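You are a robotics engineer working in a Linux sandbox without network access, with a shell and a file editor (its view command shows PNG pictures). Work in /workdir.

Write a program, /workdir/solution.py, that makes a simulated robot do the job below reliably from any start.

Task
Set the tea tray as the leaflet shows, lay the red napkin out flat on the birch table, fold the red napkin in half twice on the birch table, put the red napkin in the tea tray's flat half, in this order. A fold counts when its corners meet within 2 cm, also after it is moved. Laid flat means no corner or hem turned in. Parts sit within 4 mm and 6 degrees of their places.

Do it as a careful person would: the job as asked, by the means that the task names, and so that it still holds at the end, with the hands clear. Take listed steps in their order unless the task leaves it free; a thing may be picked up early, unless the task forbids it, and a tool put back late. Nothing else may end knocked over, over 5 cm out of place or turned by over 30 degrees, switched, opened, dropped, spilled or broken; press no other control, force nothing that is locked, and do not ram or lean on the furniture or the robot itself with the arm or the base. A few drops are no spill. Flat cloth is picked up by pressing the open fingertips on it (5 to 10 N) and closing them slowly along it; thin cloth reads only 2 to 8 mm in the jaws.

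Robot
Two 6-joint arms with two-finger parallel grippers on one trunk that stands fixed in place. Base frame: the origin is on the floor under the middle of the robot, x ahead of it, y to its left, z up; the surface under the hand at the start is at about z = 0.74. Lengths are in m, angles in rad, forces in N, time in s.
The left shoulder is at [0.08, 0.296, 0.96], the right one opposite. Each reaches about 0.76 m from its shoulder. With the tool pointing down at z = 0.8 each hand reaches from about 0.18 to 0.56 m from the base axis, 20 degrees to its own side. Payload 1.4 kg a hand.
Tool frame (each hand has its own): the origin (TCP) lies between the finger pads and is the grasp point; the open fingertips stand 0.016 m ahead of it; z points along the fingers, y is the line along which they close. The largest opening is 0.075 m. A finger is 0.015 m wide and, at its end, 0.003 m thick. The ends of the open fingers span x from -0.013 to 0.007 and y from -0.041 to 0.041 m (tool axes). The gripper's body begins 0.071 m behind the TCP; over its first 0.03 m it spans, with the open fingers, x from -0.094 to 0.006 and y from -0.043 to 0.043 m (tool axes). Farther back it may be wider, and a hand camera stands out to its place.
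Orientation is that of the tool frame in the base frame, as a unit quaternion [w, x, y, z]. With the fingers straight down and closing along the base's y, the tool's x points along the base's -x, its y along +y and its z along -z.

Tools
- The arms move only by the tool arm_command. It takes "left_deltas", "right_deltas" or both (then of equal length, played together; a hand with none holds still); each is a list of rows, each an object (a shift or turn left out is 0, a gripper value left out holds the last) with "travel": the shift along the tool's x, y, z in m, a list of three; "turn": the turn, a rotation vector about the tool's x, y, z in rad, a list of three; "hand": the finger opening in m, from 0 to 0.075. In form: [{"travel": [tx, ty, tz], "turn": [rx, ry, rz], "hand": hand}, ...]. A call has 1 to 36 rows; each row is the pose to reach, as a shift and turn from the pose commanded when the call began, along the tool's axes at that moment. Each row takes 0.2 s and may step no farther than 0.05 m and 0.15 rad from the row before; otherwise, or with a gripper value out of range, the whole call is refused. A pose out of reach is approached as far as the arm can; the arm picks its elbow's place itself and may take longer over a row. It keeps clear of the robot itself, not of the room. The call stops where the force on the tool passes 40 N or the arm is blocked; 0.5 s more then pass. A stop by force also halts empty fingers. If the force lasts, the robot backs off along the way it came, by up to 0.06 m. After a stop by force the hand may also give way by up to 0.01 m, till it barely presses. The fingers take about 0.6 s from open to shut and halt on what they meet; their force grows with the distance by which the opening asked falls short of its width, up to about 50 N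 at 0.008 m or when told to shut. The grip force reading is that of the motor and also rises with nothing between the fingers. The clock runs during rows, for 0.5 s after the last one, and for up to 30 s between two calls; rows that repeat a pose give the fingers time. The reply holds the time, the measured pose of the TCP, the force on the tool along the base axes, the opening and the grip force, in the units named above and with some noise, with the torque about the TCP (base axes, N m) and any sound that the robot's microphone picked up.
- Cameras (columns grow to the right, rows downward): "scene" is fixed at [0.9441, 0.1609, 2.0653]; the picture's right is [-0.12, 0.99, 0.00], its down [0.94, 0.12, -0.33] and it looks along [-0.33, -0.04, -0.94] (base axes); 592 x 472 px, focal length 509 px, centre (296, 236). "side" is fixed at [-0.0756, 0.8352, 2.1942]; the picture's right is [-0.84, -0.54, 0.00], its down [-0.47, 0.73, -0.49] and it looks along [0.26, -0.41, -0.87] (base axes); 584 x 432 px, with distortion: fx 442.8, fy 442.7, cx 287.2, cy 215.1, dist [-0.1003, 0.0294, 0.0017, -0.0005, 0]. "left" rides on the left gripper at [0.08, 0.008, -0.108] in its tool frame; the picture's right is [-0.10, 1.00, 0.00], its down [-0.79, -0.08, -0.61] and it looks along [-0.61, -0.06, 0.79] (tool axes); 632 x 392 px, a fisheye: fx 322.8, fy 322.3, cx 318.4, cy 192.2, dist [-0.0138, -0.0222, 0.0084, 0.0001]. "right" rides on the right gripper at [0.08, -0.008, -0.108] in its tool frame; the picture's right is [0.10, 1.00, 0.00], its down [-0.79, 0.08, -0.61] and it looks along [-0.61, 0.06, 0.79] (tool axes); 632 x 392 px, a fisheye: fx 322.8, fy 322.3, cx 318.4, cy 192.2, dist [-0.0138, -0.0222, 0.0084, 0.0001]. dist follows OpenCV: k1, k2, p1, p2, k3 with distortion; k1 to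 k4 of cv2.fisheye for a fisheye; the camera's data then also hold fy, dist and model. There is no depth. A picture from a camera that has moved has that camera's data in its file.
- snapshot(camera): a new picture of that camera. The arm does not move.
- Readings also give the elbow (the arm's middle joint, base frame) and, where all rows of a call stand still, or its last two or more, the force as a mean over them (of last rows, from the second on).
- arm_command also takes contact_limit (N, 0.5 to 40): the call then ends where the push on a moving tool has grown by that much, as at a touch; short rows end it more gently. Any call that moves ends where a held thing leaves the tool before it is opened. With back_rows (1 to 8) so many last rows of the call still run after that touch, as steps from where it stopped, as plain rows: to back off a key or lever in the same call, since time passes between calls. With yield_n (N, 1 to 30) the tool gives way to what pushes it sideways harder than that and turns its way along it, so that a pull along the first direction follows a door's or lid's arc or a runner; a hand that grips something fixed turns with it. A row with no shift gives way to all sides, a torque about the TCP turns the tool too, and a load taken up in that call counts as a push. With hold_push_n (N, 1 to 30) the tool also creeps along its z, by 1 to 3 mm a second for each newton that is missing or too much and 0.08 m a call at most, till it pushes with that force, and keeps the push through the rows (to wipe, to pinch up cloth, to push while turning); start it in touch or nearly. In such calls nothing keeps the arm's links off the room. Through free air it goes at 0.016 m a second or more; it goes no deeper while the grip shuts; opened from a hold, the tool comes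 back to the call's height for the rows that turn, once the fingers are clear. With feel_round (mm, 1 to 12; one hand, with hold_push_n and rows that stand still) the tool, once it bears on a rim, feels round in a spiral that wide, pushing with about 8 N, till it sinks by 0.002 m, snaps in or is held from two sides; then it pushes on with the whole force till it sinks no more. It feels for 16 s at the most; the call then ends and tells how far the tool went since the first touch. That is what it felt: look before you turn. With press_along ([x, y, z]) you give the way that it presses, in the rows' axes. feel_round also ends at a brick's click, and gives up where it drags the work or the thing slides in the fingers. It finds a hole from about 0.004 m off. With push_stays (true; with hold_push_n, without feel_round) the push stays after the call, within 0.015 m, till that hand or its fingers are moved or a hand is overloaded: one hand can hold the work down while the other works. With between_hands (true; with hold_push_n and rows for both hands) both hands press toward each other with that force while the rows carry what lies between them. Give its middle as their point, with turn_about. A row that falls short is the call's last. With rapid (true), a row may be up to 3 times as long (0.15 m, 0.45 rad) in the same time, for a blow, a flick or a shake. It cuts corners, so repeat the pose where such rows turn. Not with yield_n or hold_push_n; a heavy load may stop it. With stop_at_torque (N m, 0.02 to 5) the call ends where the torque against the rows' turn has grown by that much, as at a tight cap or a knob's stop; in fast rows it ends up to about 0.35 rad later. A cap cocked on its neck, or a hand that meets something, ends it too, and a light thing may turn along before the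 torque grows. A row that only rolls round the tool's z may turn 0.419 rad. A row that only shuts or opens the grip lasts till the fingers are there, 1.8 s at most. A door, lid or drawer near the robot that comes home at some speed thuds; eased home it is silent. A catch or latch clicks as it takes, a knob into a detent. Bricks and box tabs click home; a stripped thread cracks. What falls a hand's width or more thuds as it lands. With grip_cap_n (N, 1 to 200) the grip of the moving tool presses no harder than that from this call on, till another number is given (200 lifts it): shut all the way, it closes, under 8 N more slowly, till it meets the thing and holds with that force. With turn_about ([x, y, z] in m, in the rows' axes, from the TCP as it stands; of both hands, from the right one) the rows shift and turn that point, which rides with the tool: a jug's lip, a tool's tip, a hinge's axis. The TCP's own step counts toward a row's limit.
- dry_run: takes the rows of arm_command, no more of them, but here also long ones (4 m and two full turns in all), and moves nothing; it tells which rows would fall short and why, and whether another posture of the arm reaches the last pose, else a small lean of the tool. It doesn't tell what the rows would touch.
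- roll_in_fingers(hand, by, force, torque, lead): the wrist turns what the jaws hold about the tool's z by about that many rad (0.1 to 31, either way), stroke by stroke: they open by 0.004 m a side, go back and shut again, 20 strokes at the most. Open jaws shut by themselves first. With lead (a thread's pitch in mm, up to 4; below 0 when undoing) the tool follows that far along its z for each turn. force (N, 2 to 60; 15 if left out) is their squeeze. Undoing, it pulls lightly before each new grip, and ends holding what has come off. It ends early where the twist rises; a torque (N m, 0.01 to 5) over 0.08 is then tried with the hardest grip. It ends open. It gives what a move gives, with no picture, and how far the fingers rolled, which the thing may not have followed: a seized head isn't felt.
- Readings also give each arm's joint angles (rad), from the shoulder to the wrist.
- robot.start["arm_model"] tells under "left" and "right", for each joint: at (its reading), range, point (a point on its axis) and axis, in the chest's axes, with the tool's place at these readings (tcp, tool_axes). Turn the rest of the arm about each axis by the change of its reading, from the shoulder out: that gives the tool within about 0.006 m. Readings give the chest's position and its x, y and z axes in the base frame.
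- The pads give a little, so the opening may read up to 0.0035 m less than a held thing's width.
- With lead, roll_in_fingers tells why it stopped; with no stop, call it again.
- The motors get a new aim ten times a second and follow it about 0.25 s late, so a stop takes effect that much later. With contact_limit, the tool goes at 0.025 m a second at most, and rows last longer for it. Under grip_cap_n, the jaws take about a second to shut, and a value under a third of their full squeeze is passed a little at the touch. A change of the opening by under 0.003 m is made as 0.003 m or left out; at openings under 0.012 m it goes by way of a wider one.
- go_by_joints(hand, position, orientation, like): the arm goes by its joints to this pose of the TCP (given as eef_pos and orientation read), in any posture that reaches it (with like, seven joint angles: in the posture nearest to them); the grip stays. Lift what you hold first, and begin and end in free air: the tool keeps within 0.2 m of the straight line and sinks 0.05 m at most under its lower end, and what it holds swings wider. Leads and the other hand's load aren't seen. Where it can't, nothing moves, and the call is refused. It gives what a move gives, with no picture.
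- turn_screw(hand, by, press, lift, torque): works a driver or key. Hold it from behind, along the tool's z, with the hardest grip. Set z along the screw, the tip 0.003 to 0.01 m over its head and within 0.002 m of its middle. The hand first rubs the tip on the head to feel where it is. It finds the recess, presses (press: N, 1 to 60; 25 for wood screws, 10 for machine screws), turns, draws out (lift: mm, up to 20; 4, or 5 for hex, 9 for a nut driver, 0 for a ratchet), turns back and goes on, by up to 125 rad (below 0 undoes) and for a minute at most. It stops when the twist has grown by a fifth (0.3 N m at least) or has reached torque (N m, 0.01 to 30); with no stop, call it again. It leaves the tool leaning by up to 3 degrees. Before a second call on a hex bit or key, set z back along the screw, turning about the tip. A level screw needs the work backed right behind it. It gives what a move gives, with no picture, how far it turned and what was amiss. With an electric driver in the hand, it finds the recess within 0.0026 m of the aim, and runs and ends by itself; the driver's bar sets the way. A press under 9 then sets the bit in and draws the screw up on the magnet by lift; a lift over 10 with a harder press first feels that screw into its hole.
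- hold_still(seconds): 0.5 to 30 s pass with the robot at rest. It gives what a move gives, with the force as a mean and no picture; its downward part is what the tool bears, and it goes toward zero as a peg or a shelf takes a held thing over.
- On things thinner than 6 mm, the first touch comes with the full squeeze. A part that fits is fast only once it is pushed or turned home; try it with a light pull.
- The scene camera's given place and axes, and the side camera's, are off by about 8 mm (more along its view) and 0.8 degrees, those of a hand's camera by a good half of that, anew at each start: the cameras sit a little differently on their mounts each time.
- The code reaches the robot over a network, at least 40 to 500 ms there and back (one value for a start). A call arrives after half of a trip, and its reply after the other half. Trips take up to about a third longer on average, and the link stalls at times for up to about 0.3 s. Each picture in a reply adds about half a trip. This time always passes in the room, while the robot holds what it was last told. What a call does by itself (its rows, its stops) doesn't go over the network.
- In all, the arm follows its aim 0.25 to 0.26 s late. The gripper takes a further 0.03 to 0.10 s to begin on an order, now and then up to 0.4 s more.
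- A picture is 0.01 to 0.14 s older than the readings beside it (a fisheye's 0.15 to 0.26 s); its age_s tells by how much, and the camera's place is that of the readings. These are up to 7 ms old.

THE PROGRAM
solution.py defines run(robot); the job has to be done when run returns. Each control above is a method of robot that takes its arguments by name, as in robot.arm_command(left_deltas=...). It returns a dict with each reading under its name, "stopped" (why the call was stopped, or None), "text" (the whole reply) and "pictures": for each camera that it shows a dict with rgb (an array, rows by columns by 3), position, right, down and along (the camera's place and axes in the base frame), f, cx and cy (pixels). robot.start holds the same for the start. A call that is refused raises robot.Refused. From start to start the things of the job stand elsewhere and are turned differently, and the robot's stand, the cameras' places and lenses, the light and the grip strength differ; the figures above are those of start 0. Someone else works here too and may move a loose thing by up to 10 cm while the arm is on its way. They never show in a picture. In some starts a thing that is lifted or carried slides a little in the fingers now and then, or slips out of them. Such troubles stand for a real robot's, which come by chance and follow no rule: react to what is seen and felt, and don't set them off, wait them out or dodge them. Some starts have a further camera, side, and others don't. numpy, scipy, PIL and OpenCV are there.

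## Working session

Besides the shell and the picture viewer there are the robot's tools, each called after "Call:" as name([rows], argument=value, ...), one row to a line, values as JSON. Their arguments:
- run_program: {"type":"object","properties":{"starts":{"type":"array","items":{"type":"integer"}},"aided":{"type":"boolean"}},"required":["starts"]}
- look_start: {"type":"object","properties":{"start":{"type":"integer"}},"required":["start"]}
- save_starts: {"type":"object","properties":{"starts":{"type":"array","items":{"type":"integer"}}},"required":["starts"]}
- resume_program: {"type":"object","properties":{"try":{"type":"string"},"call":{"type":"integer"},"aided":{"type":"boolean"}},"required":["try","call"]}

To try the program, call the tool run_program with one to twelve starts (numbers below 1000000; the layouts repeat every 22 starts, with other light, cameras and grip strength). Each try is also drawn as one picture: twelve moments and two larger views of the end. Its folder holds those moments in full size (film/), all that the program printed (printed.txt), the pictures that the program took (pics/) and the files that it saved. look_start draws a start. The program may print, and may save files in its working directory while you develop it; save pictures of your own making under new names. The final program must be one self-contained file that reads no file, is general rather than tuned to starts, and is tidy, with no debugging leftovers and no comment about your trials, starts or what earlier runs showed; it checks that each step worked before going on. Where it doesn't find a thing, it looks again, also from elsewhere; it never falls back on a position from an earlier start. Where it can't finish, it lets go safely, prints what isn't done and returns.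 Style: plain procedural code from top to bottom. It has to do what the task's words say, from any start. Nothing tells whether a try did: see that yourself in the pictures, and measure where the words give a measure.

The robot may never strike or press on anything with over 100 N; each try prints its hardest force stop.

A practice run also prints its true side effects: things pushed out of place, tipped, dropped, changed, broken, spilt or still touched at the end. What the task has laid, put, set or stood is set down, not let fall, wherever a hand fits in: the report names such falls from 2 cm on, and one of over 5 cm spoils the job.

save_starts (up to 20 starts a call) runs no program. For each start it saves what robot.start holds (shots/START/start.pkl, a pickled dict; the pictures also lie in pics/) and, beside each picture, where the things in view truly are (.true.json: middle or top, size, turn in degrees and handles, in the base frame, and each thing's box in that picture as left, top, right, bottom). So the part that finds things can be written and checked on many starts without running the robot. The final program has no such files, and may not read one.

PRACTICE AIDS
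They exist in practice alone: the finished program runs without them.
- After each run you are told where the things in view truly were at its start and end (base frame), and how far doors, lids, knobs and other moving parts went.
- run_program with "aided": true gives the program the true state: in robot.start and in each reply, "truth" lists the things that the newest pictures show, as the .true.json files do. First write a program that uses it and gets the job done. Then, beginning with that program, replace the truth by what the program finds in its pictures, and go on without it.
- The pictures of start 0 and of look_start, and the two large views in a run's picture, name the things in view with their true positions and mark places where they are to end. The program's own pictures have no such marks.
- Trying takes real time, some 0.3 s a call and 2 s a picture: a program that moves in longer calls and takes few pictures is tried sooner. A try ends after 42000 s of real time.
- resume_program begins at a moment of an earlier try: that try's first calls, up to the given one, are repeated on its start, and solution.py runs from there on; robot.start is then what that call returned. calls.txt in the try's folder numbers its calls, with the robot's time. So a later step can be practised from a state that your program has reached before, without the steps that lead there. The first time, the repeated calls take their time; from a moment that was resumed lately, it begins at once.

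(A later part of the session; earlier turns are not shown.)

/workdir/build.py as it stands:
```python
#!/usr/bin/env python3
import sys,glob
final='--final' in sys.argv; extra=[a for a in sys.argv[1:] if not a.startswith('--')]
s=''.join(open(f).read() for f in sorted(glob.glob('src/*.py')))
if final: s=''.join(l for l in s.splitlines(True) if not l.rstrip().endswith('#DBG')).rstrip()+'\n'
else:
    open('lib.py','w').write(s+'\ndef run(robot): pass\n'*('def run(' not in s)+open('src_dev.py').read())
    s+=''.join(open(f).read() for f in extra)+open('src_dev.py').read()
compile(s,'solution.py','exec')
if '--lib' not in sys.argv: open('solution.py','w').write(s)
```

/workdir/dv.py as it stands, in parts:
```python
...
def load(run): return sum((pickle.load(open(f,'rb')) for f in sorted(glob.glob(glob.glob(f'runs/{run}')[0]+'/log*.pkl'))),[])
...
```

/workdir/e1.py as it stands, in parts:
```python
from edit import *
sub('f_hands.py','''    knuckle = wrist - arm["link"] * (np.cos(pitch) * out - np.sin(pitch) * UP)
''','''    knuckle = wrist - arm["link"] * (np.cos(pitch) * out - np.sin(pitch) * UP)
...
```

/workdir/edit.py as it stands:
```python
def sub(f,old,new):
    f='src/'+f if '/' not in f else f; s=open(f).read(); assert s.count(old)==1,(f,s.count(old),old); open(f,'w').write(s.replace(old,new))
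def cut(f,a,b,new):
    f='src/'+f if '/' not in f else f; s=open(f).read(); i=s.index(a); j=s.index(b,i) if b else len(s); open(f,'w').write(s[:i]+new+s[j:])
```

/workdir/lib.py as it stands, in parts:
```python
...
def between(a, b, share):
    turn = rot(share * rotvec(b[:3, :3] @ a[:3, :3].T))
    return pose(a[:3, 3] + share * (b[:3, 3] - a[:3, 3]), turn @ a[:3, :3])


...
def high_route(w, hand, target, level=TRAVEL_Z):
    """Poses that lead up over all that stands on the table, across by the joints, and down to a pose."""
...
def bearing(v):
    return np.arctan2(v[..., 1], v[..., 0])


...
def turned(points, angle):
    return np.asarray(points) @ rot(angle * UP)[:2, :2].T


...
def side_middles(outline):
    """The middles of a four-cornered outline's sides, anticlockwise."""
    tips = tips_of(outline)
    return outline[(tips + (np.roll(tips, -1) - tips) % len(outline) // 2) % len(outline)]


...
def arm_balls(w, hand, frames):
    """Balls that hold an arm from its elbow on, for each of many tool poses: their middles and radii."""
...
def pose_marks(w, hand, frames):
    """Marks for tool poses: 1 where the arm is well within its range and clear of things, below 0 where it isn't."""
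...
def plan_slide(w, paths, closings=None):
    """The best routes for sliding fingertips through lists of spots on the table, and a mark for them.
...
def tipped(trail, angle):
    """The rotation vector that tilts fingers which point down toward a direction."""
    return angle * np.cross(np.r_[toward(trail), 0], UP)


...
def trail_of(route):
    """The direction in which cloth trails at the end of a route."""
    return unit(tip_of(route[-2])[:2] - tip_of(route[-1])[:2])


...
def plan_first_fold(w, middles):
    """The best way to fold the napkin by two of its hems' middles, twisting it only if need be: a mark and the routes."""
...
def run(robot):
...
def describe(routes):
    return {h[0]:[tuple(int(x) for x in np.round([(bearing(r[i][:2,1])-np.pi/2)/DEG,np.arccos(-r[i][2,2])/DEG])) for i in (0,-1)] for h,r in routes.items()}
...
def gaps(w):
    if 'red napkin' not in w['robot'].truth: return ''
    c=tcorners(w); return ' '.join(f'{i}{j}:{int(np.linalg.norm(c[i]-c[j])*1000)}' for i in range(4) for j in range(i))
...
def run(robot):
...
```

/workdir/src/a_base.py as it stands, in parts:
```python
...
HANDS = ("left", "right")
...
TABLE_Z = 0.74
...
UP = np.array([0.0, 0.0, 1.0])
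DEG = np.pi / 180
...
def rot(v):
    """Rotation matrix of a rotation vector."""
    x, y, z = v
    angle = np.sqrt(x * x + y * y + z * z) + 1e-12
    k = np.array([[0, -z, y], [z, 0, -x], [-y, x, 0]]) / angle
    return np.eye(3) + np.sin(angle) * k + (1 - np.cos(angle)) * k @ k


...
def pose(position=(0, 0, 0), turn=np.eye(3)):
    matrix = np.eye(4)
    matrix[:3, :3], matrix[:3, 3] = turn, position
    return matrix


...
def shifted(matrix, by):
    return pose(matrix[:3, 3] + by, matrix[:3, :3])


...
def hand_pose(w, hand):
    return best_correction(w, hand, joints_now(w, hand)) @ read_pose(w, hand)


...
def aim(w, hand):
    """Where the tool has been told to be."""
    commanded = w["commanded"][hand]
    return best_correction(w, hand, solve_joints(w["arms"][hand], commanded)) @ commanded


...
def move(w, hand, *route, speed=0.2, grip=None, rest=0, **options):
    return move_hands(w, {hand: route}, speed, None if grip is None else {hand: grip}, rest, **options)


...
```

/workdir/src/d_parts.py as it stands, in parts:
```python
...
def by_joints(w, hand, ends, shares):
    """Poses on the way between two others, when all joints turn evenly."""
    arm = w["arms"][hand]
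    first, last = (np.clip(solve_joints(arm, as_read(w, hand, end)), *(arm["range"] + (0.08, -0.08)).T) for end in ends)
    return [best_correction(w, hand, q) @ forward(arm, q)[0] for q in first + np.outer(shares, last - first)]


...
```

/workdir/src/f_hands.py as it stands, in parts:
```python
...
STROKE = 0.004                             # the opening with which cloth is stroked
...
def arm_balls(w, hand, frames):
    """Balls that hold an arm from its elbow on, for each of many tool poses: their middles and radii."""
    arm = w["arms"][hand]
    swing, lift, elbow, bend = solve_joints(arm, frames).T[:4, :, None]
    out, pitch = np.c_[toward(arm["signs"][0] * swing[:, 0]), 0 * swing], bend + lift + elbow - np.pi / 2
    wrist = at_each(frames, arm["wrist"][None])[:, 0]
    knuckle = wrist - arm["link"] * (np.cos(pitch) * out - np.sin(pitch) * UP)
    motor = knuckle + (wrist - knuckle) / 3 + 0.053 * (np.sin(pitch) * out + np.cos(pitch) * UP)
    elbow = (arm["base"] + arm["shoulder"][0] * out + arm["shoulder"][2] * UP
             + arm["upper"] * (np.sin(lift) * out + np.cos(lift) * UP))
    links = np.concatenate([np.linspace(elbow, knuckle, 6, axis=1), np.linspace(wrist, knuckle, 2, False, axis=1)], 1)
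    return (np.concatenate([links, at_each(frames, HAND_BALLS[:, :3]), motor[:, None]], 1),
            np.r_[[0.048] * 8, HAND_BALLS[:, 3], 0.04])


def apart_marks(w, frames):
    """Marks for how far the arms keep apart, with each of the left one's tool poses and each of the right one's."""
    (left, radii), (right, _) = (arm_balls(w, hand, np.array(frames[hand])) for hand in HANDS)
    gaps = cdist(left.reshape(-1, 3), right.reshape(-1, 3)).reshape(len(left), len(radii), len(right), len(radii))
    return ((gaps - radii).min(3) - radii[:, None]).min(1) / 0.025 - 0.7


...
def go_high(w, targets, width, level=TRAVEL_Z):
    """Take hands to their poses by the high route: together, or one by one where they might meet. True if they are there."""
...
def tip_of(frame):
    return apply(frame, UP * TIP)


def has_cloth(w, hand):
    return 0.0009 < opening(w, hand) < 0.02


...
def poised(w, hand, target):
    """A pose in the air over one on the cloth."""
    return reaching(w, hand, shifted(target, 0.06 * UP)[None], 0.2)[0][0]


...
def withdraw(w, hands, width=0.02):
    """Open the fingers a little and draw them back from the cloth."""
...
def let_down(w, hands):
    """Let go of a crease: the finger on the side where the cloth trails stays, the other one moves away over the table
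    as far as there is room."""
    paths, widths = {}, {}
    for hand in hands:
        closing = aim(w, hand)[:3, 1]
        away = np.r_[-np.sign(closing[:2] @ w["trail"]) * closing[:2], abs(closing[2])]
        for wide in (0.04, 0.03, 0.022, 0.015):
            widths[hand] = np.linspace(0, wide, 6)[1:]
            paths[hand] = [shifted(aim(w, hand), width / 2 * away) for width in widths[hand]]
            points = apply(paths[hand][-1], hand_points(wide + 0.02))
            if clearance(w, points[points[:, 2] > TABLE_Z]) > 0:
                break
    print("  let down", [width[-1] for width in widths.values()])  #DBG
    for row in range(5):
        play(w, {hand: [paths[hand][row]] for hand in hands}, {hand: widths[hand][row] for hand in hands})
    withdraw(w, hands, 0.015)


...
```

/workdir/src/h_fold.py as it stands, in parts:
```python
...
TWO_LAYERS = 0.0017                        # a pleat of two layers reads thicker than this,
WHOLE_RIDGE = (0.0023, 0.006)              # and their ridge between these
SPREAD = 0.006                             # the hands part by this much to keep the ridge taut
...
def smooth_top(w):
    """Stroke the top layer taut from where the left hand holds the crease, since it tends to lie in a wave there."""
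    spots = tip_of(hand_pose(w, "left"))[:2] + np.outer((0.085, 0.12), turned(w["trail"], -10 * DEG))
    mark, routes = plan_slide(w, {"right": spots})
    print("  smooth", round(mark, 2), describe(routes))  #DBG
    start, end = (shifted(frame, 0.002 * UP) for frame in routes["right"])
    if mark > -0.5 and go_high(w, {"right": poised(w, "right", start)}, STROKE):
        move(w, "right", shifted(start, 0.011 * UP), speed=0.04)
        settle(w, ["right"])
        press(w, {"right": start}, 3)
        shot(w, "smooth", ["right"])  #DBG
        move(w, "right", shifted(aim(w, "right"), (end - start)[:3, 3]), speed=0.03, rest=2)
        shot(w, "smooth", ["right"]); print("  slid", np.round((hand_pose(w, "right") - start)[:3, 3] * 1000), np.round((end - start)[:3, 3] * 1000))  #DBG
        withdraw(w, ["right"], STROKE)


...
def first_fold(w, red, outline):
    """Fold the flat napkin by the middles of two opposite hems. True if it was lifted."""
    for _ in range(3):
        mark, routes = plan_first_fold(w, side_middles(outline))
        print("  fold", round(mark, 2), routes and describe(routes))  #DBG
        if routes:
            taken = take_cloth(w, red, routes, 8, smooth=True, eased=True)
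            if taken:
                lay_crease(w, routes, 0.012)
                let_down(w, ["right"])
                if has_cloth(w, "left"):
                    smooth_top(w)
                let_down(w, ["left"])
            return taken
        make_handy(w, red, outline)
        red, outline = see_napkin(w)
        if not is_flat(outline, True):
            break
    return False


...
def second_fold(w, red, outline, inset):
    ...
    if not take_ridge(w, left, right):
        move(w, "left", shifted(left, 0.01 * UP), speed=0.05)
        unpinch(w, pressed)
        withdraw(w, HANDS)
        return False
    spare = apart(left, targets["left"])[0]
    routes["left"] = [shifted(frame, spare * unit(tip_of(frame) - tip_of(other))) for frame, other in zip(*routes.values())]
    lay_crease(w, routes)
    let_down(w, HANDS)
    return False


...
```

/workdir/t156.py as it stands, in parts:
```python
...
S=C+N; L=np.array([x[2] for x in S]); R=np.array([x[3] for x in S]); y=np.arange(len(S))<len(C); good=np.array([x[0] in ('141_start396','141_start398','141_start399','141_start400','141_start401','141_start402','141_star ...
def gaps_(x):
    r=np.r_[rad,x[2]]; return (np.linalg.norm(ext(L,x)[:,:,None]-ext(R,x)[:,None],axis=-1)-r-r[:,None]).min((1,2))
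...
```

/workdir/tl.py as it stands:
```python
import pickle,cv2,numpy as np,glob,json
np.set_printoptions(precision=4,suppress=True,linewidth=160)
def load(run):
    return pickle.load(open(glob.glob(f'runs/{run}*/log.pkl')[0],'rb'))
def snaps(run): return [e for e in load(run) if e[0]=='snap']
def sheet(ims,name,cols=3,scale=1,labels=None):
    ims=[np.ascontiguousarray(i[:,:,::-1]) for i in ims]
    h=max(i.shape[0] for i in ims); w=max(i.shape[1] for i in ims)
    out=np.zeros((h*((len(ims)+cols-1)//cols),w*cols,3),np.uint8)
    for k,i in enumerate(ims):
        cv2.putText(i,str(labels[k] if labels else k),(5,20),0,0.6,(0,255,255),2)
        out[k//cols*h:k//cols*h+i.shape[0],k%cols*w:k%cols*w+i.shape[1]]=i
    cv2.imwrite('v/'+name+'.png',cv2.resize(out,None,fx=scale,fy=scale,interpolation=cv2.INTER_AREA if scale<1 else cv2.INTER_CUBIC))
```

```bash
cd /workdir && python3 - <<'E'
from edit import *
sub('f_hands.py','HAND_BALLS[:, 3], 0.04])','HAND_BALLS[:, 3], 0.02])')
sub('f_hands.py','/ 3 + 0.053 *','/ 3 + 0.06 *')
E
./build.py --lib; python3 t95.py 141,142,143 > plans_new.txt; diff <(sed -E 's/ [0-9]+s / /' plans_old.txt) <(sed -E 's/ [0-9]+s / /' plans_new.txt) | grep '^[<>]' | sort -k2,2 -s | cut -c1-200; cat >> t156.py <<'E'
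g=gaps_((.024,.06,.02)); print(np.round(g[y]*1000)); print([(S[i][0][9:],S[i][1],round(g[i]*1000)) for i in np.flatnonzero(good&(g<.03))])
E
python3 t156.py | tail -3
```

```text
< 396 [0.63 0.17] [ 0.17 -0.27] -2 2.10 {l:[(-93,10),(-152,40)],r:[(87,20),(30,40)]} tw[-1,0] ac-60 M[0.21,-0.34] | 0.30 {l:[(-60,44),(-90,45)],r:[(-60,35),(-90,20)]}
> 396 [0.63 0.17] [ 0.17 -0.27] -2 1.79 {l:[(-93,20),(-150,40)],r:[(87,20),(65,30)]} tw[0,35] ac-61 M[0.24,-0.25] | 0.38 {l:[(-61,40),(-90,41)],r:[(-241,40),(90,24)]}
< 398 [0.64 0.18] [ 0.18 -0.27] 2 2.04 {l:[(-88,20),(-150,40)],r:[(-268,10),(48,34)]} tw[0,17] ac-60 M[0.24,-0.25] | -0.09 {l:[(-60,44),(-90,45)],r:[(-240,30),(90,16)]}
> 398 [0.64 0.18] [ 0.18 -0.27] 2 1.69 {l:[(-268,20),(12,39)],r:[(-268,20),(-3,35)]} tw[-2,-17] ac-75 M[0.18,-0.25] | 0.38 {l:[(-75,40),(-90,41)],r:[(-255,40),(90,24)]}
< 399 [0.63 0.11] [ 0.19 -0.29] 4 1.41 {l:[(-86,0),(-150,40)],r:[(-266,10),(65,31)]} tw[0,35] ac-60 M[0.24,-0.22] | 0.38 {l:[(-60,40),(-90,41)],r:[(-240,40),(90,24)]}
> 399 [0.63 0.11] [ 0.19 -0.29] 4 1.15 {l:[(-86,0),(-132,35)],r:[(-266,10),(65,31)]} tw[17,34] ac-60 M[0.24,-0.21] | 0.38 {l:[(-60,40),(-90,41)],r:[(-240,40),(90,24)]}
< 401 [0.73 0.12] [ 0.19 -0.28] -1 2.77 {l:[(89,20),(30,36)],r:[(89,20),(30,40)]} tw[0,0] ac-60 M[0.11,-0.22] | 0.48 {l:[(-60,40),(-90,41)],r:[(-240,40),(90,24)]}
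> 401 [0.73 0.12] [ 0.19 -0.28] -1 2.75 {l:[(89,20),(30,35)],r:[(89,10),(30,36)]} tw[0,0] ac-60 M[0.14,-0.22] | 0.48 {l:[(-60,40),(-90,41)],r:[(-240,40),(90,24)]}
< 405 [0.64 0.17] [ 0.2  -0.27] 2 2.49 {l:[(-88,10),(-150,40)],r:[(-268,10),(48,34)]} tw[0,18] ac-60 M[0.24,-0.25] | -0.09 {l:[(-60,44),(-90,45)],r:[(-240,30),(90,16)]}
> 405 [0.64 0.17] [ 0.2  -0.27] 2 1.88 {l:[(-88,10),(-150,40)],r:[(-268,20),(65,30)]} tw[0,35] ac-61 M[0.24,-0.25] | -0.00 {l:[(-61,40),(-90,41)],r:[(-241,35),(90,20)]}
< 406 [0.64 0.22] [ 0.2  -0.27] 8 2.57 {l:[(-262,10),(28,39)],r:[(-262,20),(30,40)]} tw[-1,0] ac-60 M[0.22,-0.31] | 0.38 {l:[(-60,40),(-90,41)],r:[(-240,40),(90,24)]}
> 406 [0.64 0.22] [ 0.2  -0.27] 8 2.25 {l:[(-262,10),(30,36)],r:[(-262,20),(27,36)]} tw[0,-2] ac-60 M[0.22,-0.28] | 0.38 {l:[(-60,40),(-90,41)],r:[(-240,40),(90,24)]}
< 408 [0.68 0.13] [ 0.17 -0.28] 2 2.53 {l:[(-88,0),(-150,36)],r:[(-268,0),(48,35)]} tw[0,18] ac-60 M[0.2,-0.22] | 0.48 {l:[(-60,40),(-90,41)],r:[(-240,40),(90,24)]}
> 408 [0.68 0.13] [ 0.17 -0.28] 2 2.30 {l:[(-88,0),(-132,34)],r:[(-268,10),(30,36)]} tw[18,0] ac-60 M[0.23,-0.22] | 0.10 {l:[(-60,44),(-90,45)],r:[(-240,30),(90,16)]}
< 409 [0.68 0.12] [ 0.18 -0.29] 6 2.44 {l:[(-84,10),(-150,36)],r:[(-264,0),(30,35)]} tw[0,0] ac-60 M[0.22,-0.22] | 0.40 {l:[(-60,44),(-90,45)],r:[(-240,35),(90,20)]}
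> 409 [0.68 0.12] [ 0.18 -0.29] 6 2.44 {l:[(-84,10),(-150,36)],r:[(-264,10),(30,36)]} tw[0,0] ac-60 M[0.23,-0.22] | 0.40 {l:[(-60,44),(-90,45)],r:[(-240,35),(90,20)]}
< 410 [0.68 0.24] [ 0.17 -0.29] 4 3.18 {l:[(-266,20),(30,36)],r:[(-266,20),(30,40)]} tw[0,0] ac-60 M[0.17,-0.31] | 0.48 {l:[(-60,40),(-90,41)],r:[(-240,40),(90,24)]}
> 410 [0.68 0.24] [ 0.17 -0.29] 4 3.09 {l:[(-266,20),(30,35)],r:[(-266,10),(30,36)]} tw[0,0] ac-60 M[0.2,-0.31] | 0.40 {l:[(-60,44),(-90,45)],r:[(-240,35),(90,20)]}
< 411 [0.64 0.12] [ 0.19 -0.27] -3 2.19 {l:[(-93,0),(-150,40)],r:[(87,10),(48,34)]} tw[0,18] ac-60 M[0.24,-0.22] | 0.13 {l:[(-60,35),(-90,36)],r:[(-240,40),(90,24)]}
> 411 [0.64 0.12] [ 0.19 -0.27] -3 1.85 {l:[(87,10),(15,36)],r:[(87,20),(-3,35)]} tw[0,-17] ac-75 M[0.18,-0.19] | 0.38 {l:[(-75,40),(-90,41)],r:[(-255,40),(90,24)]}
< 412 [0.68 0.17] [ 0.17 -0.28] 0 2.87 {l:[(-89,10),(-150,36)],r:[(-269,0),(30,35)]} tw[0,0] ac-60 M[0.2,-0.25] | 0.48 {l:[(-60,40),(-90,41)],r:[(-240,40),(90,24)]}
> 412 [0.68 0.17] [ 0.17 -0.28] 0 2.53 {l:[(-89,0),(-132,35)],r:[(-269,0),(30,35)]} tw[17,0] ac-60 M[0.2,-0.22] | 0.48 {l:[(-60,40),(-90,41)],r:[(-240,40),(90,24)]}
< 414 [0.63 0.12] [ 0.19 -0.28] 2 1.57 {l:[(-88,0),(-150,40)],r:[(-268,10),(65,31)]} tw[0,35] ac-60 M[0.24,-0.22] | 0.13 {l:[(-60,35),(-90,36)],r:[(-240,40),(90,24)]}
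> 414 [0.63 0.12] [ 0.19 -0.28] 2 1.55 {l:[(-88,0),(-150,40)],r:[(-268,20),(65,30)]} tw[0,35] ac-61 M[0.24,-0.22] | 0.16 {l:[(-61,44),(-90,45)],r:[(-61,35),(-90,20)]}
< 416 [0.67 0.12] [ 0.19 -0.27] 5 2.30 {l:[(-85,0),(-150,40)],r:[(-265,10),(30,36)]} tw[0,0] ac-60 M[0.23,-0.22] | 0.35 {l:[(-60,44),(-90,45)],r:[(-240,35),(90,20)]}
> 416 [0.67 0.12] [ 0.19 -0.27] 5 2.11 {l:[(-85,0),(-132,35)],r:[(-265,10),(12,34)]} tw[18,-17] ac-60 M[0.2,-0.19] | 0.48 {l:[(-60,40),(-90,41)],r:[(-240,40),(90,24)]}
[  7.   7.   7.  22.  -8.   6.   6.  -8.   2.  22.  25.  16.  18.  19.  18.  19.  17.  38.  23.  22.  21.  19.  21.  29.  33.  14.  15.   7.   9.   5.   7.  30.  30.
   6.   1.   1.  -2.  10.   3.   2. -15.  31.   7.   7.  10.]
[('398', 598, 16), ('398', 604, 26), ('398', 605, 25), ('398', 607, 25), ('398', 610, 26), ('398', 613, 23), ('398', 616, 22), ('401', 594, 22), ('405', 613, 20), ('406', 755, 21), ('406', 801, 30), ('409', 593, 25), ('409', 639, 28), ('409', 642, 29), ('409', 645, 28), ('409', 646, 28), ('412', 625, 30), ('413', 710, 30), ('413', 713, 29), ('414', 496, 24), ('429', 715, 26), ('429', 718, 27), ('429', 720, 27)]
```

```bash
cd /workdir && cat > e1.py <<'E'
from edit import *
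sub('f_hands.py','HAND_BALLS[:, 3], 0.02])','HAND_BALLS[:, 3], 0.035 * (hand == "left")])')
sub('f_hands.py','''    """Balls that hold an arm from its elbow on, for each of many tool poses: their middles and radii."""''',
'''    """Balls that hold an arm from its elbow on, for each of many tool poses: their middles and radii.

    The right wrist's motor counts as a point, since it passes under the left forearm.
    """''')
sub('f_hands.py','''{hand: widths[hand][row] for hand in hands})
    withdraw(w, hands, 0.015)
''','''{hand: widths[hand][row] for hand in hands})
''')
sub('h_fold.py','''    let_down(w, HANDS)
''','''    let_down(w, HANDS)
    withdraw(w, HANDS, 0.015)
''')
sub('h_fold.py','''                let_down(w, ["right"])
                if has_cloth(w, "left"):
                    smooth_top(w)
                let_down(w, ["left"])
''','''                let_down(w, ["right"])
                smooth_top(w)
                let_down(w, ["left"])
                withdraw(w, ["left"], 0.015)
''')
sub('h_fold.py','''    spots = tip_of(hand_pose(w, "left"))[:2] + np.outer''','''    tip, upright = tip_of(aim(w, "right")), rot(tipped(bearing(w["trail"]), -20 * DEG))
    move(w, "right", pose(tip + 0.045 * UP, upright) @ shifted(aim(w, "right"), -tip), speed=0.06)
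    spots = tip_of(hand_pose(w, "left"))[:2] + np.outer''')
sub('h_fold.py','''    if mark > -0.5 and go_high(w, {"right": poised(w, "right", start)}, STROKE):''','''    if mark > -0.5 and has_cloth(w, "left") and go_high(w, {"right": poised(w, "right", start)}, STROKE, TABLE_Z + 0.07):''')
sub('h_fold.py','WHOLE_RIDGE = (0.0023, 0.006) ','WHOLE_RIDGE = (0.0023, 0.007) ')
E
python3 e1.py; ./build.py --lib; python3 t95.py 141,142,143 > plans_new.txt; diff <(sed -E 's/ [0-9]+s / /' plans_old.txt) <(sed -E 's/ [0-9]+s / /' plans_new.txt) | grep '^[<>]' | sort -k2,2 -s | cut -c1-200; sed -n '/^def aim/,/^def rows_along/p' src/a_base.py | head -70
```

```text
< 396 [0.63 0.17] [ 0.17 -0.27] -2 2.10 {l:[(-93,10),(-152,40)],r:[(87,20),(30,40)]} tw[-1,0] ac-60 M[0.21,-0.34] | 0.30 {l:[(-60,44),(-90,45)],r:[(-60,35),(-90,20)]}
> 396 [0.63 0.17] [ 0.17 -0.27] -2 1.66 {l:[(-93,20),(-150,40)],r:[(87,20),(65,30)]} tw[0,35] ac-61 M[0.24,-0.25] | 0.38 {l:[(-61,40),(-90,41)],r:[(-241,40),(90,24)]}
< 398 [0.64 0.18] [ 0.18 -0.27] 2 2.04 {l:[(-88,20),(-150,40)],r:[(-268,10),(48,34)]} tw[0,17] ac-60 M[0.24,-0.25] | -0.09 {l:[(-60,44),(-90,45)],r:[(-240,30),(90,16)]}
> 398 [0.64 0.18] [ 0.18 -0.27] 2 1.44 {l:[(-88,10),(-132,35)],r:[(-268,20),(65,31)]} tw[18,35] ac-60 M[0.24,-0.24] | -0.09 {l:[(-60,44),(-90,45)],r:[(-240,30),(90,16)]}
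< 399 [0.63 0.11] [ 0.19 -0.29] 4 1.41 {l:[(-86,0),(-150,40)],r:[(-266,10),(65,31)]} tw[0,35] ac-60 M[0.24,-0.22] | 0.38 {l:[(-60,40),(-90,41)],r:[(-240,40),(90,24)]}
> 399 [0.63 0.11] [ 0.19 -0.29] 4 1.21 {l:[(-86,0),(-150,40)],r:[(-266,20),(65,30)]} tw[0,35] ac-61 M[0.24,-0.22] | 0.38 {l:[(-61,40),(-90,41)],r:[(-241,40),(90,24)]}
< 400 [0.74 0.12] [ 0.18 -0.27] -4 3.08 {l:[(85,20),(28,39)],r:[(85,10),(30,36)]} tw[-2,0] ac-60 M[0.13,-0.16] | 0.48 {l:[(-60,40),(-90,41)],r:[(-240,40),(90,24)]}
> 400 [0.74 0.12] [ 0.18 -0.27] -4 3.06 {l:[(85,20),(28,39)],r:[(85,10),(30,36)]} tw[-2,0] ac-60 M[0.13,-0.16] | 0.48 {l:[(-60,40),(-90,41)],r:[(-240,40),(90,24)]}
< 401 [0.73 0.12] [ 0.19 -0.28] -1 2.77 {l:[(89,20),(30,36)],r:[(89,20),(30,40)]} tw[0,0] ac-60 M[0.11,-0.22] | 0.48 {l:[(-60,40),(-90,41)],r:[(-240,40),(90,24)]}
> 401 [0.73 0.12] [ 0.19 -0.28] -1 2.75 {l:[(89,20),(30,35)],r:[(89,10),(30,36)]} tw[0,0] ac-60 M[0.14,-0.22] | 0.48 {l:[(-60,40),(-90,41)],r:[(-240,40),(90,24)]}
< 402 [0.73 0.17] [ 0.19 -0.27] -4 3.33 {l:[(87,10),(30,35)],r:[(87,10),(30,36)]} tw[0,0] ac-60 M[0.16,-0.22] | 0.48 {l:[(-60,40),(-90,41)],r:[(-240,40),(90,24)]}
> 402 [0.73 0.17] [ 0.19 -0.27] -4 3.14 {l:[(87,0),(30,36)],r:[(87,10),(30,36)]} tw[0,0] ac-60 M[0.16,-0.25] | 0.48 {l:[(-60,40),(-90,41)],r:[(-240,40),(90,24)]}
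< 405 [0.64 0.17] [ 0.2  -0.27] 2 2.49 {l:[(-88,10),(-150,40)],r:[(-268,10),(48,34)]} tw[0,18] ac-60 M[0.24,-0.25] | -0.09 {l:[(-60,44),(-90,45)],r:[(-240,30),(90,16)]}
> 405 [0.64 0.17] [ 0.2  -0.27] 2 1.83 {l:[(-88,10),(-150,40)],r:[(-268,20),(65,31)]} tw[0,35] ac-61 M[0.24,-0.25] | 0.03 {l:[(-61,40),(-90,41)],r:[(-241,35),(90,20)]}
< 406 [0.64 0.22] [ 0.2  -0.27] 8 2.57 {l:[(-262,10),(28,39)],r:[(-262,20),(30,40)]} tw[-1,0] ac-60 M[0.22,-0.31] | 0.38 {l:[(-60,40),(-90,41)],r:[(-240,40),(90,24)]}
> 406 [0.64 0.22] [ 0.2  -0.27] 8 2.07 {l:[(-262,20),(30,40)],r:[(-262,0),(30,35)]} tw[0,0] ac-60 M[0.24,-0.28] | 0.10 {l:[(-60,40),(-90,41)],r:[(-240,40),(90,24)]}
< 407 [0.74 0.11] [ 0.16 -0.28] -0 2.03 {l:[(-91,30),(-132,39)],r:[(89,10),(30,36)]} tw[18,0] ac-60 M[0.13,-0.19] | 0.47 {l:[(-60,40),(-90,41)],r:[(-240,40),(90,24)]}
> 407 [0.74 0.11] [ 0.16 -0.28] -0 1.88 {l:[(-91,30),(-135,36)],r:[(89,10),(45,36)]} tw[0,0] ac-45 M[0.14,-0.19] | 0.04 {l:[(-45,48),(-90,49)],r:[(-225,25),(90,12)]}
< 408 [0.68 0.13] [ 0.17 -0.28] 2 2.53 {l:[(-88,0),(-150,36)],r:[(-268,0),(48,35)]} tw[0,18] ac-60 M[0.2,-0.22] | 0.48 {l:[(-60,40),(-90,41)],r:[(-240,40),(90,24)]}
> 408 [0.68 0.13] [ 0.17 -0.28] 2 2.08 {l:[(-88,0),(-132,35)],r:[(-268,0),(48,35)]} tw[18,18] ac-60 M[0.2,-0.22] | 0.48 {l:[(-60,40),(-90,41)],r:[(-240,40),(90,24)]}
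< 409 [0.68 0.12] [ 0.18 -0.29] 6 2.44 {l:[(-84,10),(-150,36)],r:[(-264,0),(30,35)]} tw[0,0] ac-60 M[0.22,-0.22] | 0.40 {l:[(-60,44),(-90,45)],r:[(-240,35),(90,20)]}
> 409 [0.68 0.12] [ 0.18 -0.29] 6 2.41 {l:[(-84,10),(-150,36)],r:[(-264,10),(30,36)]} tw[0,0] ac-60 M[0.23,-0.22] | 0.40 {l:[(-60,44),(-90,45)],r:[(-240,35),(90,20)]}
< 410 [0.68 0.24] [ 0.17 -0.29] 4 3.18 {l:[(-266,20),(30,36)],r:[(-266,20),(30,40)]} tw[0,0] ac-60 M[0.17,-0.31] | 0.48 {l:[(-60,40),(-90,41)],r:[(-240,40),(90,24)]}
> 410 [0.68 0.24] [ 0.17 -0.29] 4 2.83 {l:[(-266,10),(30,35)],r:[(-266,10),(30,36)]} tw[0,0] ac-60 M[0.2,-0.31] | 0.40 {l:[(-60,44),(-90,45)],r:[(-240,35),(90,20)]}
< 411 [0.64 0.12] [ 0.19 -0.27] -3 2.19 {l:[(-93,0),(-150,40)],r:[(87,10),(48,34)]} tw[0,18] ac-60 M[0.24,-0.22] | 0.13 {l:[(-60,35),(-90,36)],r:[(-240,40),(90,24)]}
> 411 [0.64 0.12] [ 0.19 -0.27] -3 1.29 {l:[(87,10),(33,34)],r:[(87,20),(-3,35)]} tw[18,-17] ac-75 M[0.18,-0.19] | 0.38 {l:[(-75,40),(-90,41)],r:[(-255,40),(90,24)]}
< 412 [0.68 0.17] [ 0.17 -0.28] 0 2.87 {l:[(-89,10),(-150,36)],r:[(-269,0),(30,35)]} tw[0,0] ac-60 M[0.2,-0.25] | 0.48 {l:[(-60,40),(-90,41)],r:[(-240,40),(90,24)]}
> 412 [0.68 0.17] [ 0.17 -0.28] 0 2.48 {l:[(-89,0),(-132,35)],r:[(-269,0),(30,35)]} tw[17,0] ac-60 M[0.2,-0.25] | 0.48 {l:[(-60,40),(-90,41)],r:[(-240,40),(90,24)]}
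< 413 [0.63 0.17] [ 0.2  -0.26] 17 2.29 {l:[(-73,10),(-152,40)],r:[(-253,20),(30,40)]} tw[-2,0] ac-60 M[0.21,-0.34] | 0.24 {l:[(-60,44),(-90,45)],r:[(-60,35),(-90,20)]}
> 413 [0.63 0.17] [ 0.2  -0.26] 17 1.75 {l:[(-73,10),(-150,40)],r:[(-253,20),(65,30)]} tw[0,35] ac-61 M[0.24,-0.25] | 0.15 {l:[(-61,44),(-90,45)],r:[(-61,35),(-90,20)]}
< 414 [0.63 0.12] [ 0.19 -0.28] 2 1.57 {l:[(-88,0),(-150,40)],r:[(-268,10),(65,31)]} tw[0,35] ac-60 M[0.24,-0.22] | 0.13 {l:[(-60,35),(-90,36)],r:[(-240,40),(90,24)]}
> 414 [0.63 0.12] [ 0.19 -0.28] 2 1.55 {l:[(-88,0),(-150,40)],r:[(-268,20),(65,30)]} tw[0,35] ac-61 M[0.24,-0.22] | 0.16 {l:[(-61,44),(-90,45)],r:[(-61,35),(-90,20)]}
< 415 [0.67 0.22] [ 0.21 -0.27] 2 3.20 {l:[(-268,20),(30,35)],r:[(-268,10),(30,36)]} tw[0,0] ac-60 M[0.2,-0.31] | 0.48 {l:[(-60,40),(-90,41)],r:[(-240,40),(90,24)]}
> 415 [0.67 0.22] [ 0.21 -0.27] 2 3.00 {l:[(-268,10),(30,35)],r:[(-268,10),(30,36)]} tw[0,0] ac-60 M[0.2,-0.31] | 0.48 {l:[(-60,40),(-90,41)],r:[(-240,40),(90,24)]}
< 416 [0.67 0.12] [ 0.19 -0.27] 5 2.30 {l:[(-85,0),(-150,40)],r:[(-265,10),(30,36)]} tw[0,0] ac-60 M[0.23,-0.22] | 0.35 {l:[(-60,44),(-90,45)],r:[(-240,35),(90,20)]}
> 416 [0.67 0.12] [ 0.19 -0.27] 5 1.95 {l:[(-85,0),(-132,34)],r:[(-265,10),(30,36)]} tw[18,0] ac-60 M[0.23,-0.22] | 0.32 {l:[(-60,44),(-90,45)],r:[(-240,35),(90,20)]}
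< 417 [0.68 0.17] [ 0.18 -0.28] 3 2.62 {l:[(-268,20),(15,40)],r:[(-268,10),(15,36)]} tw[0,0] ac-75 M[0.21,-0.19] | 0.48 {l:[(-75,40),(-90,41)],r:[(-255,40),(90,24)]}
> 417 [0.68 0.17] [ 0.18 -0.28] 3 2.44 {l:[(-268,20),(30,40)],r:[(-268,10),(30,36)]} tw[0,0] ac-60 M[0.2,-0.22] | 0.48 {l:[(-60,40),(-90,41)],r:[(-240,40),(90,24)]}
def aim(w, hand):
    """Where the tool has been told to be."""
    commanded = w["commanded"][hand]
    return best_correction(w, hand, solve_joints(w["arms"][hand], commanded)) @ commanded


def rows_along(routes, speed):
```

```bash
cd /workdir && cat > e1.py <<'E'
from edit import *
sub('f_hands.py','HAND_BALLS[:, 3], 0.035 * (hand == "left")])','HAND_BALLS[:, 3], 0.032])')
sub('f_hands.py','''    """Balls that hold an arm from its elbow on, for each of many tool poses: their middles and radii.

    The right wrist's motor counts as a point, since it passes under the left forearm.
    """''','''    """Balls that hold an arm from its elbow on, its wrist's motor last, for many tool poses: their middles and radii."""''')
sub('f_hands.py','''    return ((gaps - radii).min(3) - radii[:, None]).min(1) / 0.025 - 0.7
''','''    gaps -= radii + radii[:, None, None]
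    return np.minimum(gaps[:, :-1, :, :-1].min((1, 3)) / 0.025 - 0.7, gaps.min((1, 3)) / 0.004)
''')
E
python3 e1.py; ./build.py --lib; python3 t95.py 141,142,143 > plans_new.txt; diff <(sed -E 's/ [0-9]+s / /' plans_old.txt) <(sed -E 's/ [0-9]+s / /' plans_new.txt) | grep '^[<>]' | sort -k2,2 -s | cut -c1-200; awk '{for(i=1;i<12;i++) if($i ~ /^[0-9]+s$/) printf "%s ",$i}' plans_new.txt
```

```text
< 398 [0.64 0.18] [ 0.18 -0.27] 2 2.04 {l:[(-88,20),(-150,40)],r:[(-268,10),(48,34)]} tw[0,17] ac-60 M[0.24,-0.25] | -0.09 {l:[(-60,44),(-90,45)],r:[(-240,30),(90,16)]}
> 398 [0.64 0.18] [ 0.18 -0.27] 2 1.90 {l:[(-88,20),(-150,40)],r:[(-268,10),(48,34)]} tw[0,17] ac-60 M[0.24,-0.28] | 0.06 {l:[(-60,40),(-90,41)],r:[(-240,35),(90,20)]}
< 401 [0.73 0.12] [ 0.19 -0.28] -1 2.77 {l:[(89,20),(30,36)],r:[(89,20),(30,40)]} tw[0,0] ac-60 M[0.11,-0.22] | 0.48 {l:[(-60,40),(-90,41)],r:[(-240,40),(90,24)]}
> 401 [0.73 0.12] [ 0.19 -0.28] -1 2.75 {l:[(89,20),(30,35)],r:[(89,10),(30,36)]} tw[0,0] ac-60 M[0.14,-0.22] | 0.48 {l:[(-60,40),(-90,41)],r:[(-240,40),(90,24)]}
< 405 [0.64 0.17] [ 0.2  -0.27] 2 2.49 {l:[(-88,10),(-150,40)],r:[(-268,10),(48,34)]} tw[0,18] ac-60 M[0.24,-0.25] | -0.09 {l:[(-60,44),(-90,45)],r:[(-240,30),(90,16)]}
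> 405 [0.64 0.17] [ 0.2  -0.27] 2 2.46 {l:[(-88,10),(-150,40)],r:[(-268,10),(48,34)]} tw[0,18] ac-60 M[0.24,-0.25] | -0.09 {l:[(-60,44),(-90,45)],r:[(-240,30),(90,16)]}
< 406 [0.64 0.22] [ 0.2  -0.27] 8 2.57 {l:[(-262,10),(28,39)],r:[(-262,20),(30,40)]} tw[-1,0] ac-60 M[0.22,-0.31] | 0.38 {l:[(-60,40),(-90,41)],r:[(-240,40),(90,24)]}
> 406 [0.64 0.22] [ 0.2  -0.27] 8 2.51 {l:[(-82,10),(-132,34)],r:[(-262,0),(30,35)]} tw[17,0] ac-60 M[0.24,-0.31] | 0.13 {l:[(-60,35),(-90,36)],r:[(-240,40),(90,24)]}
< 410 [0.68 0.24] [ 0.17 -0.29] 4 3.18 {l:[(-266,20),(30,36)],r:[(-266,20),(30,40)]} tw[0,0] ac-60 M[0.17,-0.31] | 0.48 {l:[(-60,40),(-90,41)],r:[(-240,40),(90,24)]}
> 410 [0.68 0.24] [ 0.17 -0.29] 4 3.09 {l:[(-266,20),(30,35)],r:[(-266,10),(30,36)]} tw[0,0] ac-60 M[0.2,-0.31] | 0.40 {l:[(-60,44),(-90,45)],r:[(-240,35),(90,20)]}
< 411 [0.64 0.12] [ 0.19 -0.27] -3 2.19 {l:[(-93,0),(-150,40)],r:[(87,10),(48,34)]} tw[0,18] ac-60 M[0.24,-0.22] | 0.13 {l:[(-60,35),(-90,36)],r:[(-240,40),(90,24)]}
> 411 [0.64 0.12] [ 0.19 -0.27] -3 1.85 {l:[(87,10),(15,36)],r:[(87,20),(-3,35)]} tw[0,-17] ac-75 M[0.18,-0.19] | 0.38 {l:[(-75,40),(-90,41)],r:[(-255,40),(90,24)]}
3s 3s 3s 2s 2s 2s 1s 3s 4s 3s 3s 4s 3s 4s 5s 3s 3s 4s 3s 3s 3s 2s 1s 
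```

```bash
cd /workdir && cat > t157.py <<'E'
# smooth_top route offline from replanned F1 end poses
from dv import *
import sys,dv,lib,os,time
from multiprocessing import Pool
FL=pickle.load(open('flats2.pkl','rb'))
def f(run):
    w,o=FL[run]; m,R=plan_first_fold(w,side_middles(o))
    if not R: return
    P={h:R[h][-1] for h in HANDS}; lib.aim=lambda w,h:P[h]; trail=trail_of(R['left'])
    def gap(F):
        (a,r),(b,_)=arm_balls(w,'left',P['left'][None]),arm_balls(w,'right',np.array(F)); return [int((cdist(a[0],x)-r-r[:,None]).min()*1000) for x in b]
    here=P['right']; tip=tip_of(here); P['right']=pose(tip+.045*UP,rot(tipped(bearing(trail),-20*DEG)))@shifted(here,-tip)
    spots=tip_of(P['left'])[:2]+np.outer((.085,.12),turned(trail,-10*DEG)); mark,routes=plan_slide(w,{'right':spots})
    F=[here,between(here,P['right'],.5),P['right']]+high_route(w,'right',poised(w,'right',routes['right'][0]),TABLE_Z+.07)
    return f"{run[9:]} {mark:.2f} {describe({'r':[here,P['right']]})['r']} {describe(routes)['r'][0]} gap {gap(F)} z {min(int((tip_of(x)[2]-TABLE_Z)*1000) for x in F[2:])} marks {pose_marks(w,'right',np.array(F)).min():.2f}"
if __name__=='__main__':
    with Pool(2) as p:
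        for o in p.imap(f,list(FL)):
            if o: print(o,flush=True)
E
python3 t157.py
```

```text
396 0.57 [(30, 40), (30, 25)] (-90, 20) gap [6, 18, 47, 47, 42, 39, 36, 36, 41, 76, 76] z 38 marks 0.77
398 0.36 [(48, 34), (46, 16)] (30, 30) gap [3, 22, 59, 59, 21, 0, 0, 10, 36, 61, 61] z 52 marks 0.50
399 0.26 [(65, 31), (61, 13)] (30, 40) gap [11, 24, 59, 60, 32, 6, 0, 5, 33, 60, 60] z 50 marks 0.83
400 0.30 [(30, 36), (30, 18)] (60, 40) gap [39, 64, 89, 89, 62, 46, 47, 65, 67, 78, 78] z 34 marks 1.00
401 0.46 [(30, 36), (30, 18)] (30, 30) gap [33, 58, 68, 68, 36, 20, 27, 44, 61, 74, 74] z 41 marks 0.86
402 0.30 [(30, 36), (30, 18)] (60, 40) gap [36, 58, 70, 70, 41, 25, 29, 51, 65, 76, 75] z 34 marks 0.84
404 0.43 [(30, 35), (30, 15)] (15, 30) gap [37, 45, 73, 74, 57, 28, 18, 22, 36, 60, 60] z 51 marks 0.36
405 0.29 [(48, 34), (46, 16)] (60, 40) gap [2, 17, 55, 55, 21, 1, -2, 9, 39, 70, 70] z 51 marks 0.55
406 0.36 [(30, 35), (30, 15)] (30, 30) gap [14, 12, 40, 40, 36, 12, 2, -3, 17, 43, 43] z 47 marks 0.43
407 0.44 [(30, 36), (30, 18)] (45, 30) gap [42, 36, 51, 51, 45, 28, 8, 12, 35, 64, 64] z 41 marks 0.84
408 0.41 [(48, 35), (46, 15)] (30, 30) gap [10, 12, 41, 42, 38, 9, 3, 13, 41, 69, 65] z 52 marks 0.28
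409 0.27 [(30, 35), (30, 15)] (30, 40) gap [6, 21, 55, 55, 47, 26, 14, 15, 36, 62, 62] z 43 marks 1.00
410 0.30 [(30, 36), (30, 18)] (60, 40) gap [36, 60, 72, 72, 42, 25, 29, 52, 65, 75, 75] z 35 marks 1.00
411 0.55 [(-3, 35), (-1, 21)] (15, 20) gap [19, 34, 46, 46, 21, 18, 27, 37, 49, 70, 70] z 43 marks 0.14
412 0.30 [(30, 35), (30, 15)] (60, 40) gap [6, 15, 47, 47, 45, 23, 10, 15, 44, 71, 71] z 43 marks 0.41
413 0.56 [(30, 40), (30, 25)] (30, 20) gap [15, 25, 54, 54, 41, 15, 12, 32, 52, 75, 75] z 41 marks 0.78
414 0.26 [(65, 31), (61, 13)] (30, 40) gap [6, 20, 56, 57, 28, 4, 0, 6, 34, 60, 60] z 50 marks 1.00
415 0.46 [(30, 36), (30, 18)] (30, 30) gap [34, 59, 70, 70, 37, 19, 27, 44, 60, 74, 74] z 42 marks 0.80
416 0.26 [(30, 36), (30, 18)] (45, 40) gap [1, 24, 58, 58, 26, 8, 3, 11, 40, 70, 70] z 51 marks 0.46
417 0.30 [(15, 36), (15, 18)] (45, 40) gap [30, 22, 40, 39, 44, 25, 16, 38, 54, 73, 73] z 44 marks 0.36
429 0.43 [(30, 36), (30, 18)] (30, 30) gap [37, 62, 86, 87, 57, 41, 44, 64, 72, 81, 77] z 44 marks 0.28
```

```bash
cd /workdir && python3 - <<'E'
from edit import *
sub('./t157.py',"high_route(w,'right',poised(w,'right',routes['right'][0]),TABLE_Z+.07)","[shifted(s,.04*np.r_[trail,0]) for s in by_joints(w,'right',[P['right'],poised(w,'right',routes['right'][0])],np.linspace(.2,.8,4))]+[poised(w,'right',routes['right'][0])]")
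E
python3 t157.py; sed -n '/^def by_joints/,/^def high/p' src/d_parts.py
```

```text
396 0.57 [(30, 40), (30, 25)] (-90, 20) gap [6, 18, 47, 65, 66, 57, 64, 76] z 38 marks 0.77
398 0.36 [(48, 34), (46, 16)] (30, 30) gap [3, 22, 59, 40, 31, 37, 66, 61] z 52 marks 0.50
399 0.26 [(65, 31), (61, 13)] (30, 40) gap [11, 24, 59, 47, 29, 33, 61, 60] z 48 marks 0.83
400 0.30 [(30, 36), (30, 18)] (60, 40) gap [39, 64, 89, 83, 78, 93, 96, 78] z 33 marks 1.00
401 0.46 [(30, 36), (30, 18)] (30, 30) gap [33, 58, 68, 57, 54, 74, 88, 74] z 40 marks 0.86
402 0.30 [(30, 36), (30, 18)] (60, 40) gap [36, 58, 70, 61, 57, 77, 95, 75] z 33 marks 0.84
404 0.43 [(30, 35), (30, 15)] (15, 30) gap [37, 45, 73, 61, 43, 51, 66, 60] z 50 marks 0.36
405 0.29 [(48, 34), (46, 16)] (60, 40) gap [2, 17, 55, 41, 30, 36, 73, 70] z 49 marks 0.55
406 0.36 [(30, 35), (30, 15)] (30, 30) gap [14, 12, 40, 50, 24, 30, 46, 43] z 46 marks 0.43
407 0.44 [(30, 36), (30, 18)] (45, 30) gap [42, 36, 51, 63, 38, 39, 64, 64] z 41 marks 0.84
408 0.41 [(48, 35), (46, 15)] (30, 30) gap [10, 12, 41, 45, 25, 40, 67, 65] z 49 marks 0.28
409 0.27 [(30, 35), (30, 15)] (30, 40) gap [6, 21, 55, 56, 40, 48, 65, 62] z 41 marks 1.00
410 0.30 [(30, 36), (30, 18)] (60, 40) gap [36, 60, 72, 61, 57, 78, 95, 75] z 35 marks 1.00
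411 0.55 [(-3, 35), (-1, 21)] (15, 20) gap [19, 34, 46, 51, 57, 66, 79, 70] z 43 marks 0.14
412 0.30 [(30, 35), (30, 15)] (60, 40) gap [6, 15, 47, 54, 38, 47, 76, 71] z 42 marks 0.41
413 0.56 [(30, 40), (30, 25)] (30, 20) gap [15, 25, 54, 55, 43, 58, 84, 75] z 41 marks 0.78
414 0.26 [(65, 31), (61, 13)] (30, 40) gap [6, 20, 56, 44, 29, 34, 62, 60] z 48 marks 1.00
415 0.46 [(30, 36), (30, 18)] (30, 30) gap [34, 59, 70, 57, 54, 74, 88, 74] z 41 marks 0.80
416 0.26 [(30, 36), (30, 18)] (45, 40) gap [1, 24, 58, 47, 37, 41, 72, 70] z 50 marks 0.46
417 0.30 [(15, 36), (15, 18)] (45, 40) gap [30, 22, 40, 59, 51, 64, 88, 73] z 43 marks 0.36
429 0.43 [(30, 36), (30, 18)] (30, 30) gap [37, 62, 86, 77, 71, 89, 95, 77] z 40 marks 0.28
def by_joints(w, hand, ends, shares):
    """Poses on the way between two others, when all joints turn evenly."""
    arm = w["arms"][hand]
    first, last = (np.clip(solve_joints(arm, as_read(w, hand, end)), *(arm["range"] + (0.08, -0.08)).T) for end in ends)
    return [best_correction(w, hand, q) @ forward(arm, q)[0] for q in first + np.outer(shares, last - first)]


def low_route(w, hand, target):
    """Poses that carry the held part to the tool pose `target`: round or over the others, and no higher than needed."""
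    name, held = w["held"][hand]
    body = np.vstack([radius * spokes(12) + UP * z for radius, foot, top in PARTS[name]["drums"] for z in (foot - SLIP, top)])
    points, here, routes = np.vstack([hand_points(opening(w, hand)), apply(held, body)]), aim(w, hand), []
    shares = np.linspace(0, 1, 21)
    for *detour, early in grid((0.08, 0.08), (0.08, 0.08), (0, 1), (1, 1)):
        turning = shares + early * shares * (1 - shares)
        turns = [between(here, target, share) for share in turning]
        if apart(here, target)[1] > 60 * DEG:
            turns[1:-1] = by_joints(w, hand, (here, target), turning[1:-1])
        route = [pose(between(here, target, share)[:3, 3] + np.sin(share * np.pi) * np.array(detour), turn[:3, :3])
                 for share, turn in zip(shares, turns)]
        levels = np.full(len(route), min(here[2, 3], target[2, 3]))
        for index, step in enumerate(route):
            while clearance(w, apply(step, points) + UP * (levels[index] - step[2, 3]), [name]) < 0.012:
                levels[index] += 0.006
        levels = np.max([np.pad(levels, 1)[first:first + len(route)] for first in range(3)], 0)
        levels = np.maximum(levels, np.linspace(here[2, 3], target[2, 3], len(route)))
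        route = [shifted(step, UP * (level - step[2, 3])) for step, level in zip(route, levels)]
        room = min(min(joint_room(w, hand, step), 10 * plate_clearance(apply(step, points))) for step in route[2:-2:2])
        cost = np.mean(levels) + 0.08 * np.linalg.norm(detour) + 0.002 * abs(early) + 2 * max(0, 0.05 - room)
        routes.append((cost, route + [target]))
    return min(routes, key=lambda entry: entry[0])[1]


# ---------------------------------------------------------------- setting the tray

def high_route(w, hand, target, level=TRAVEL_Z):
```

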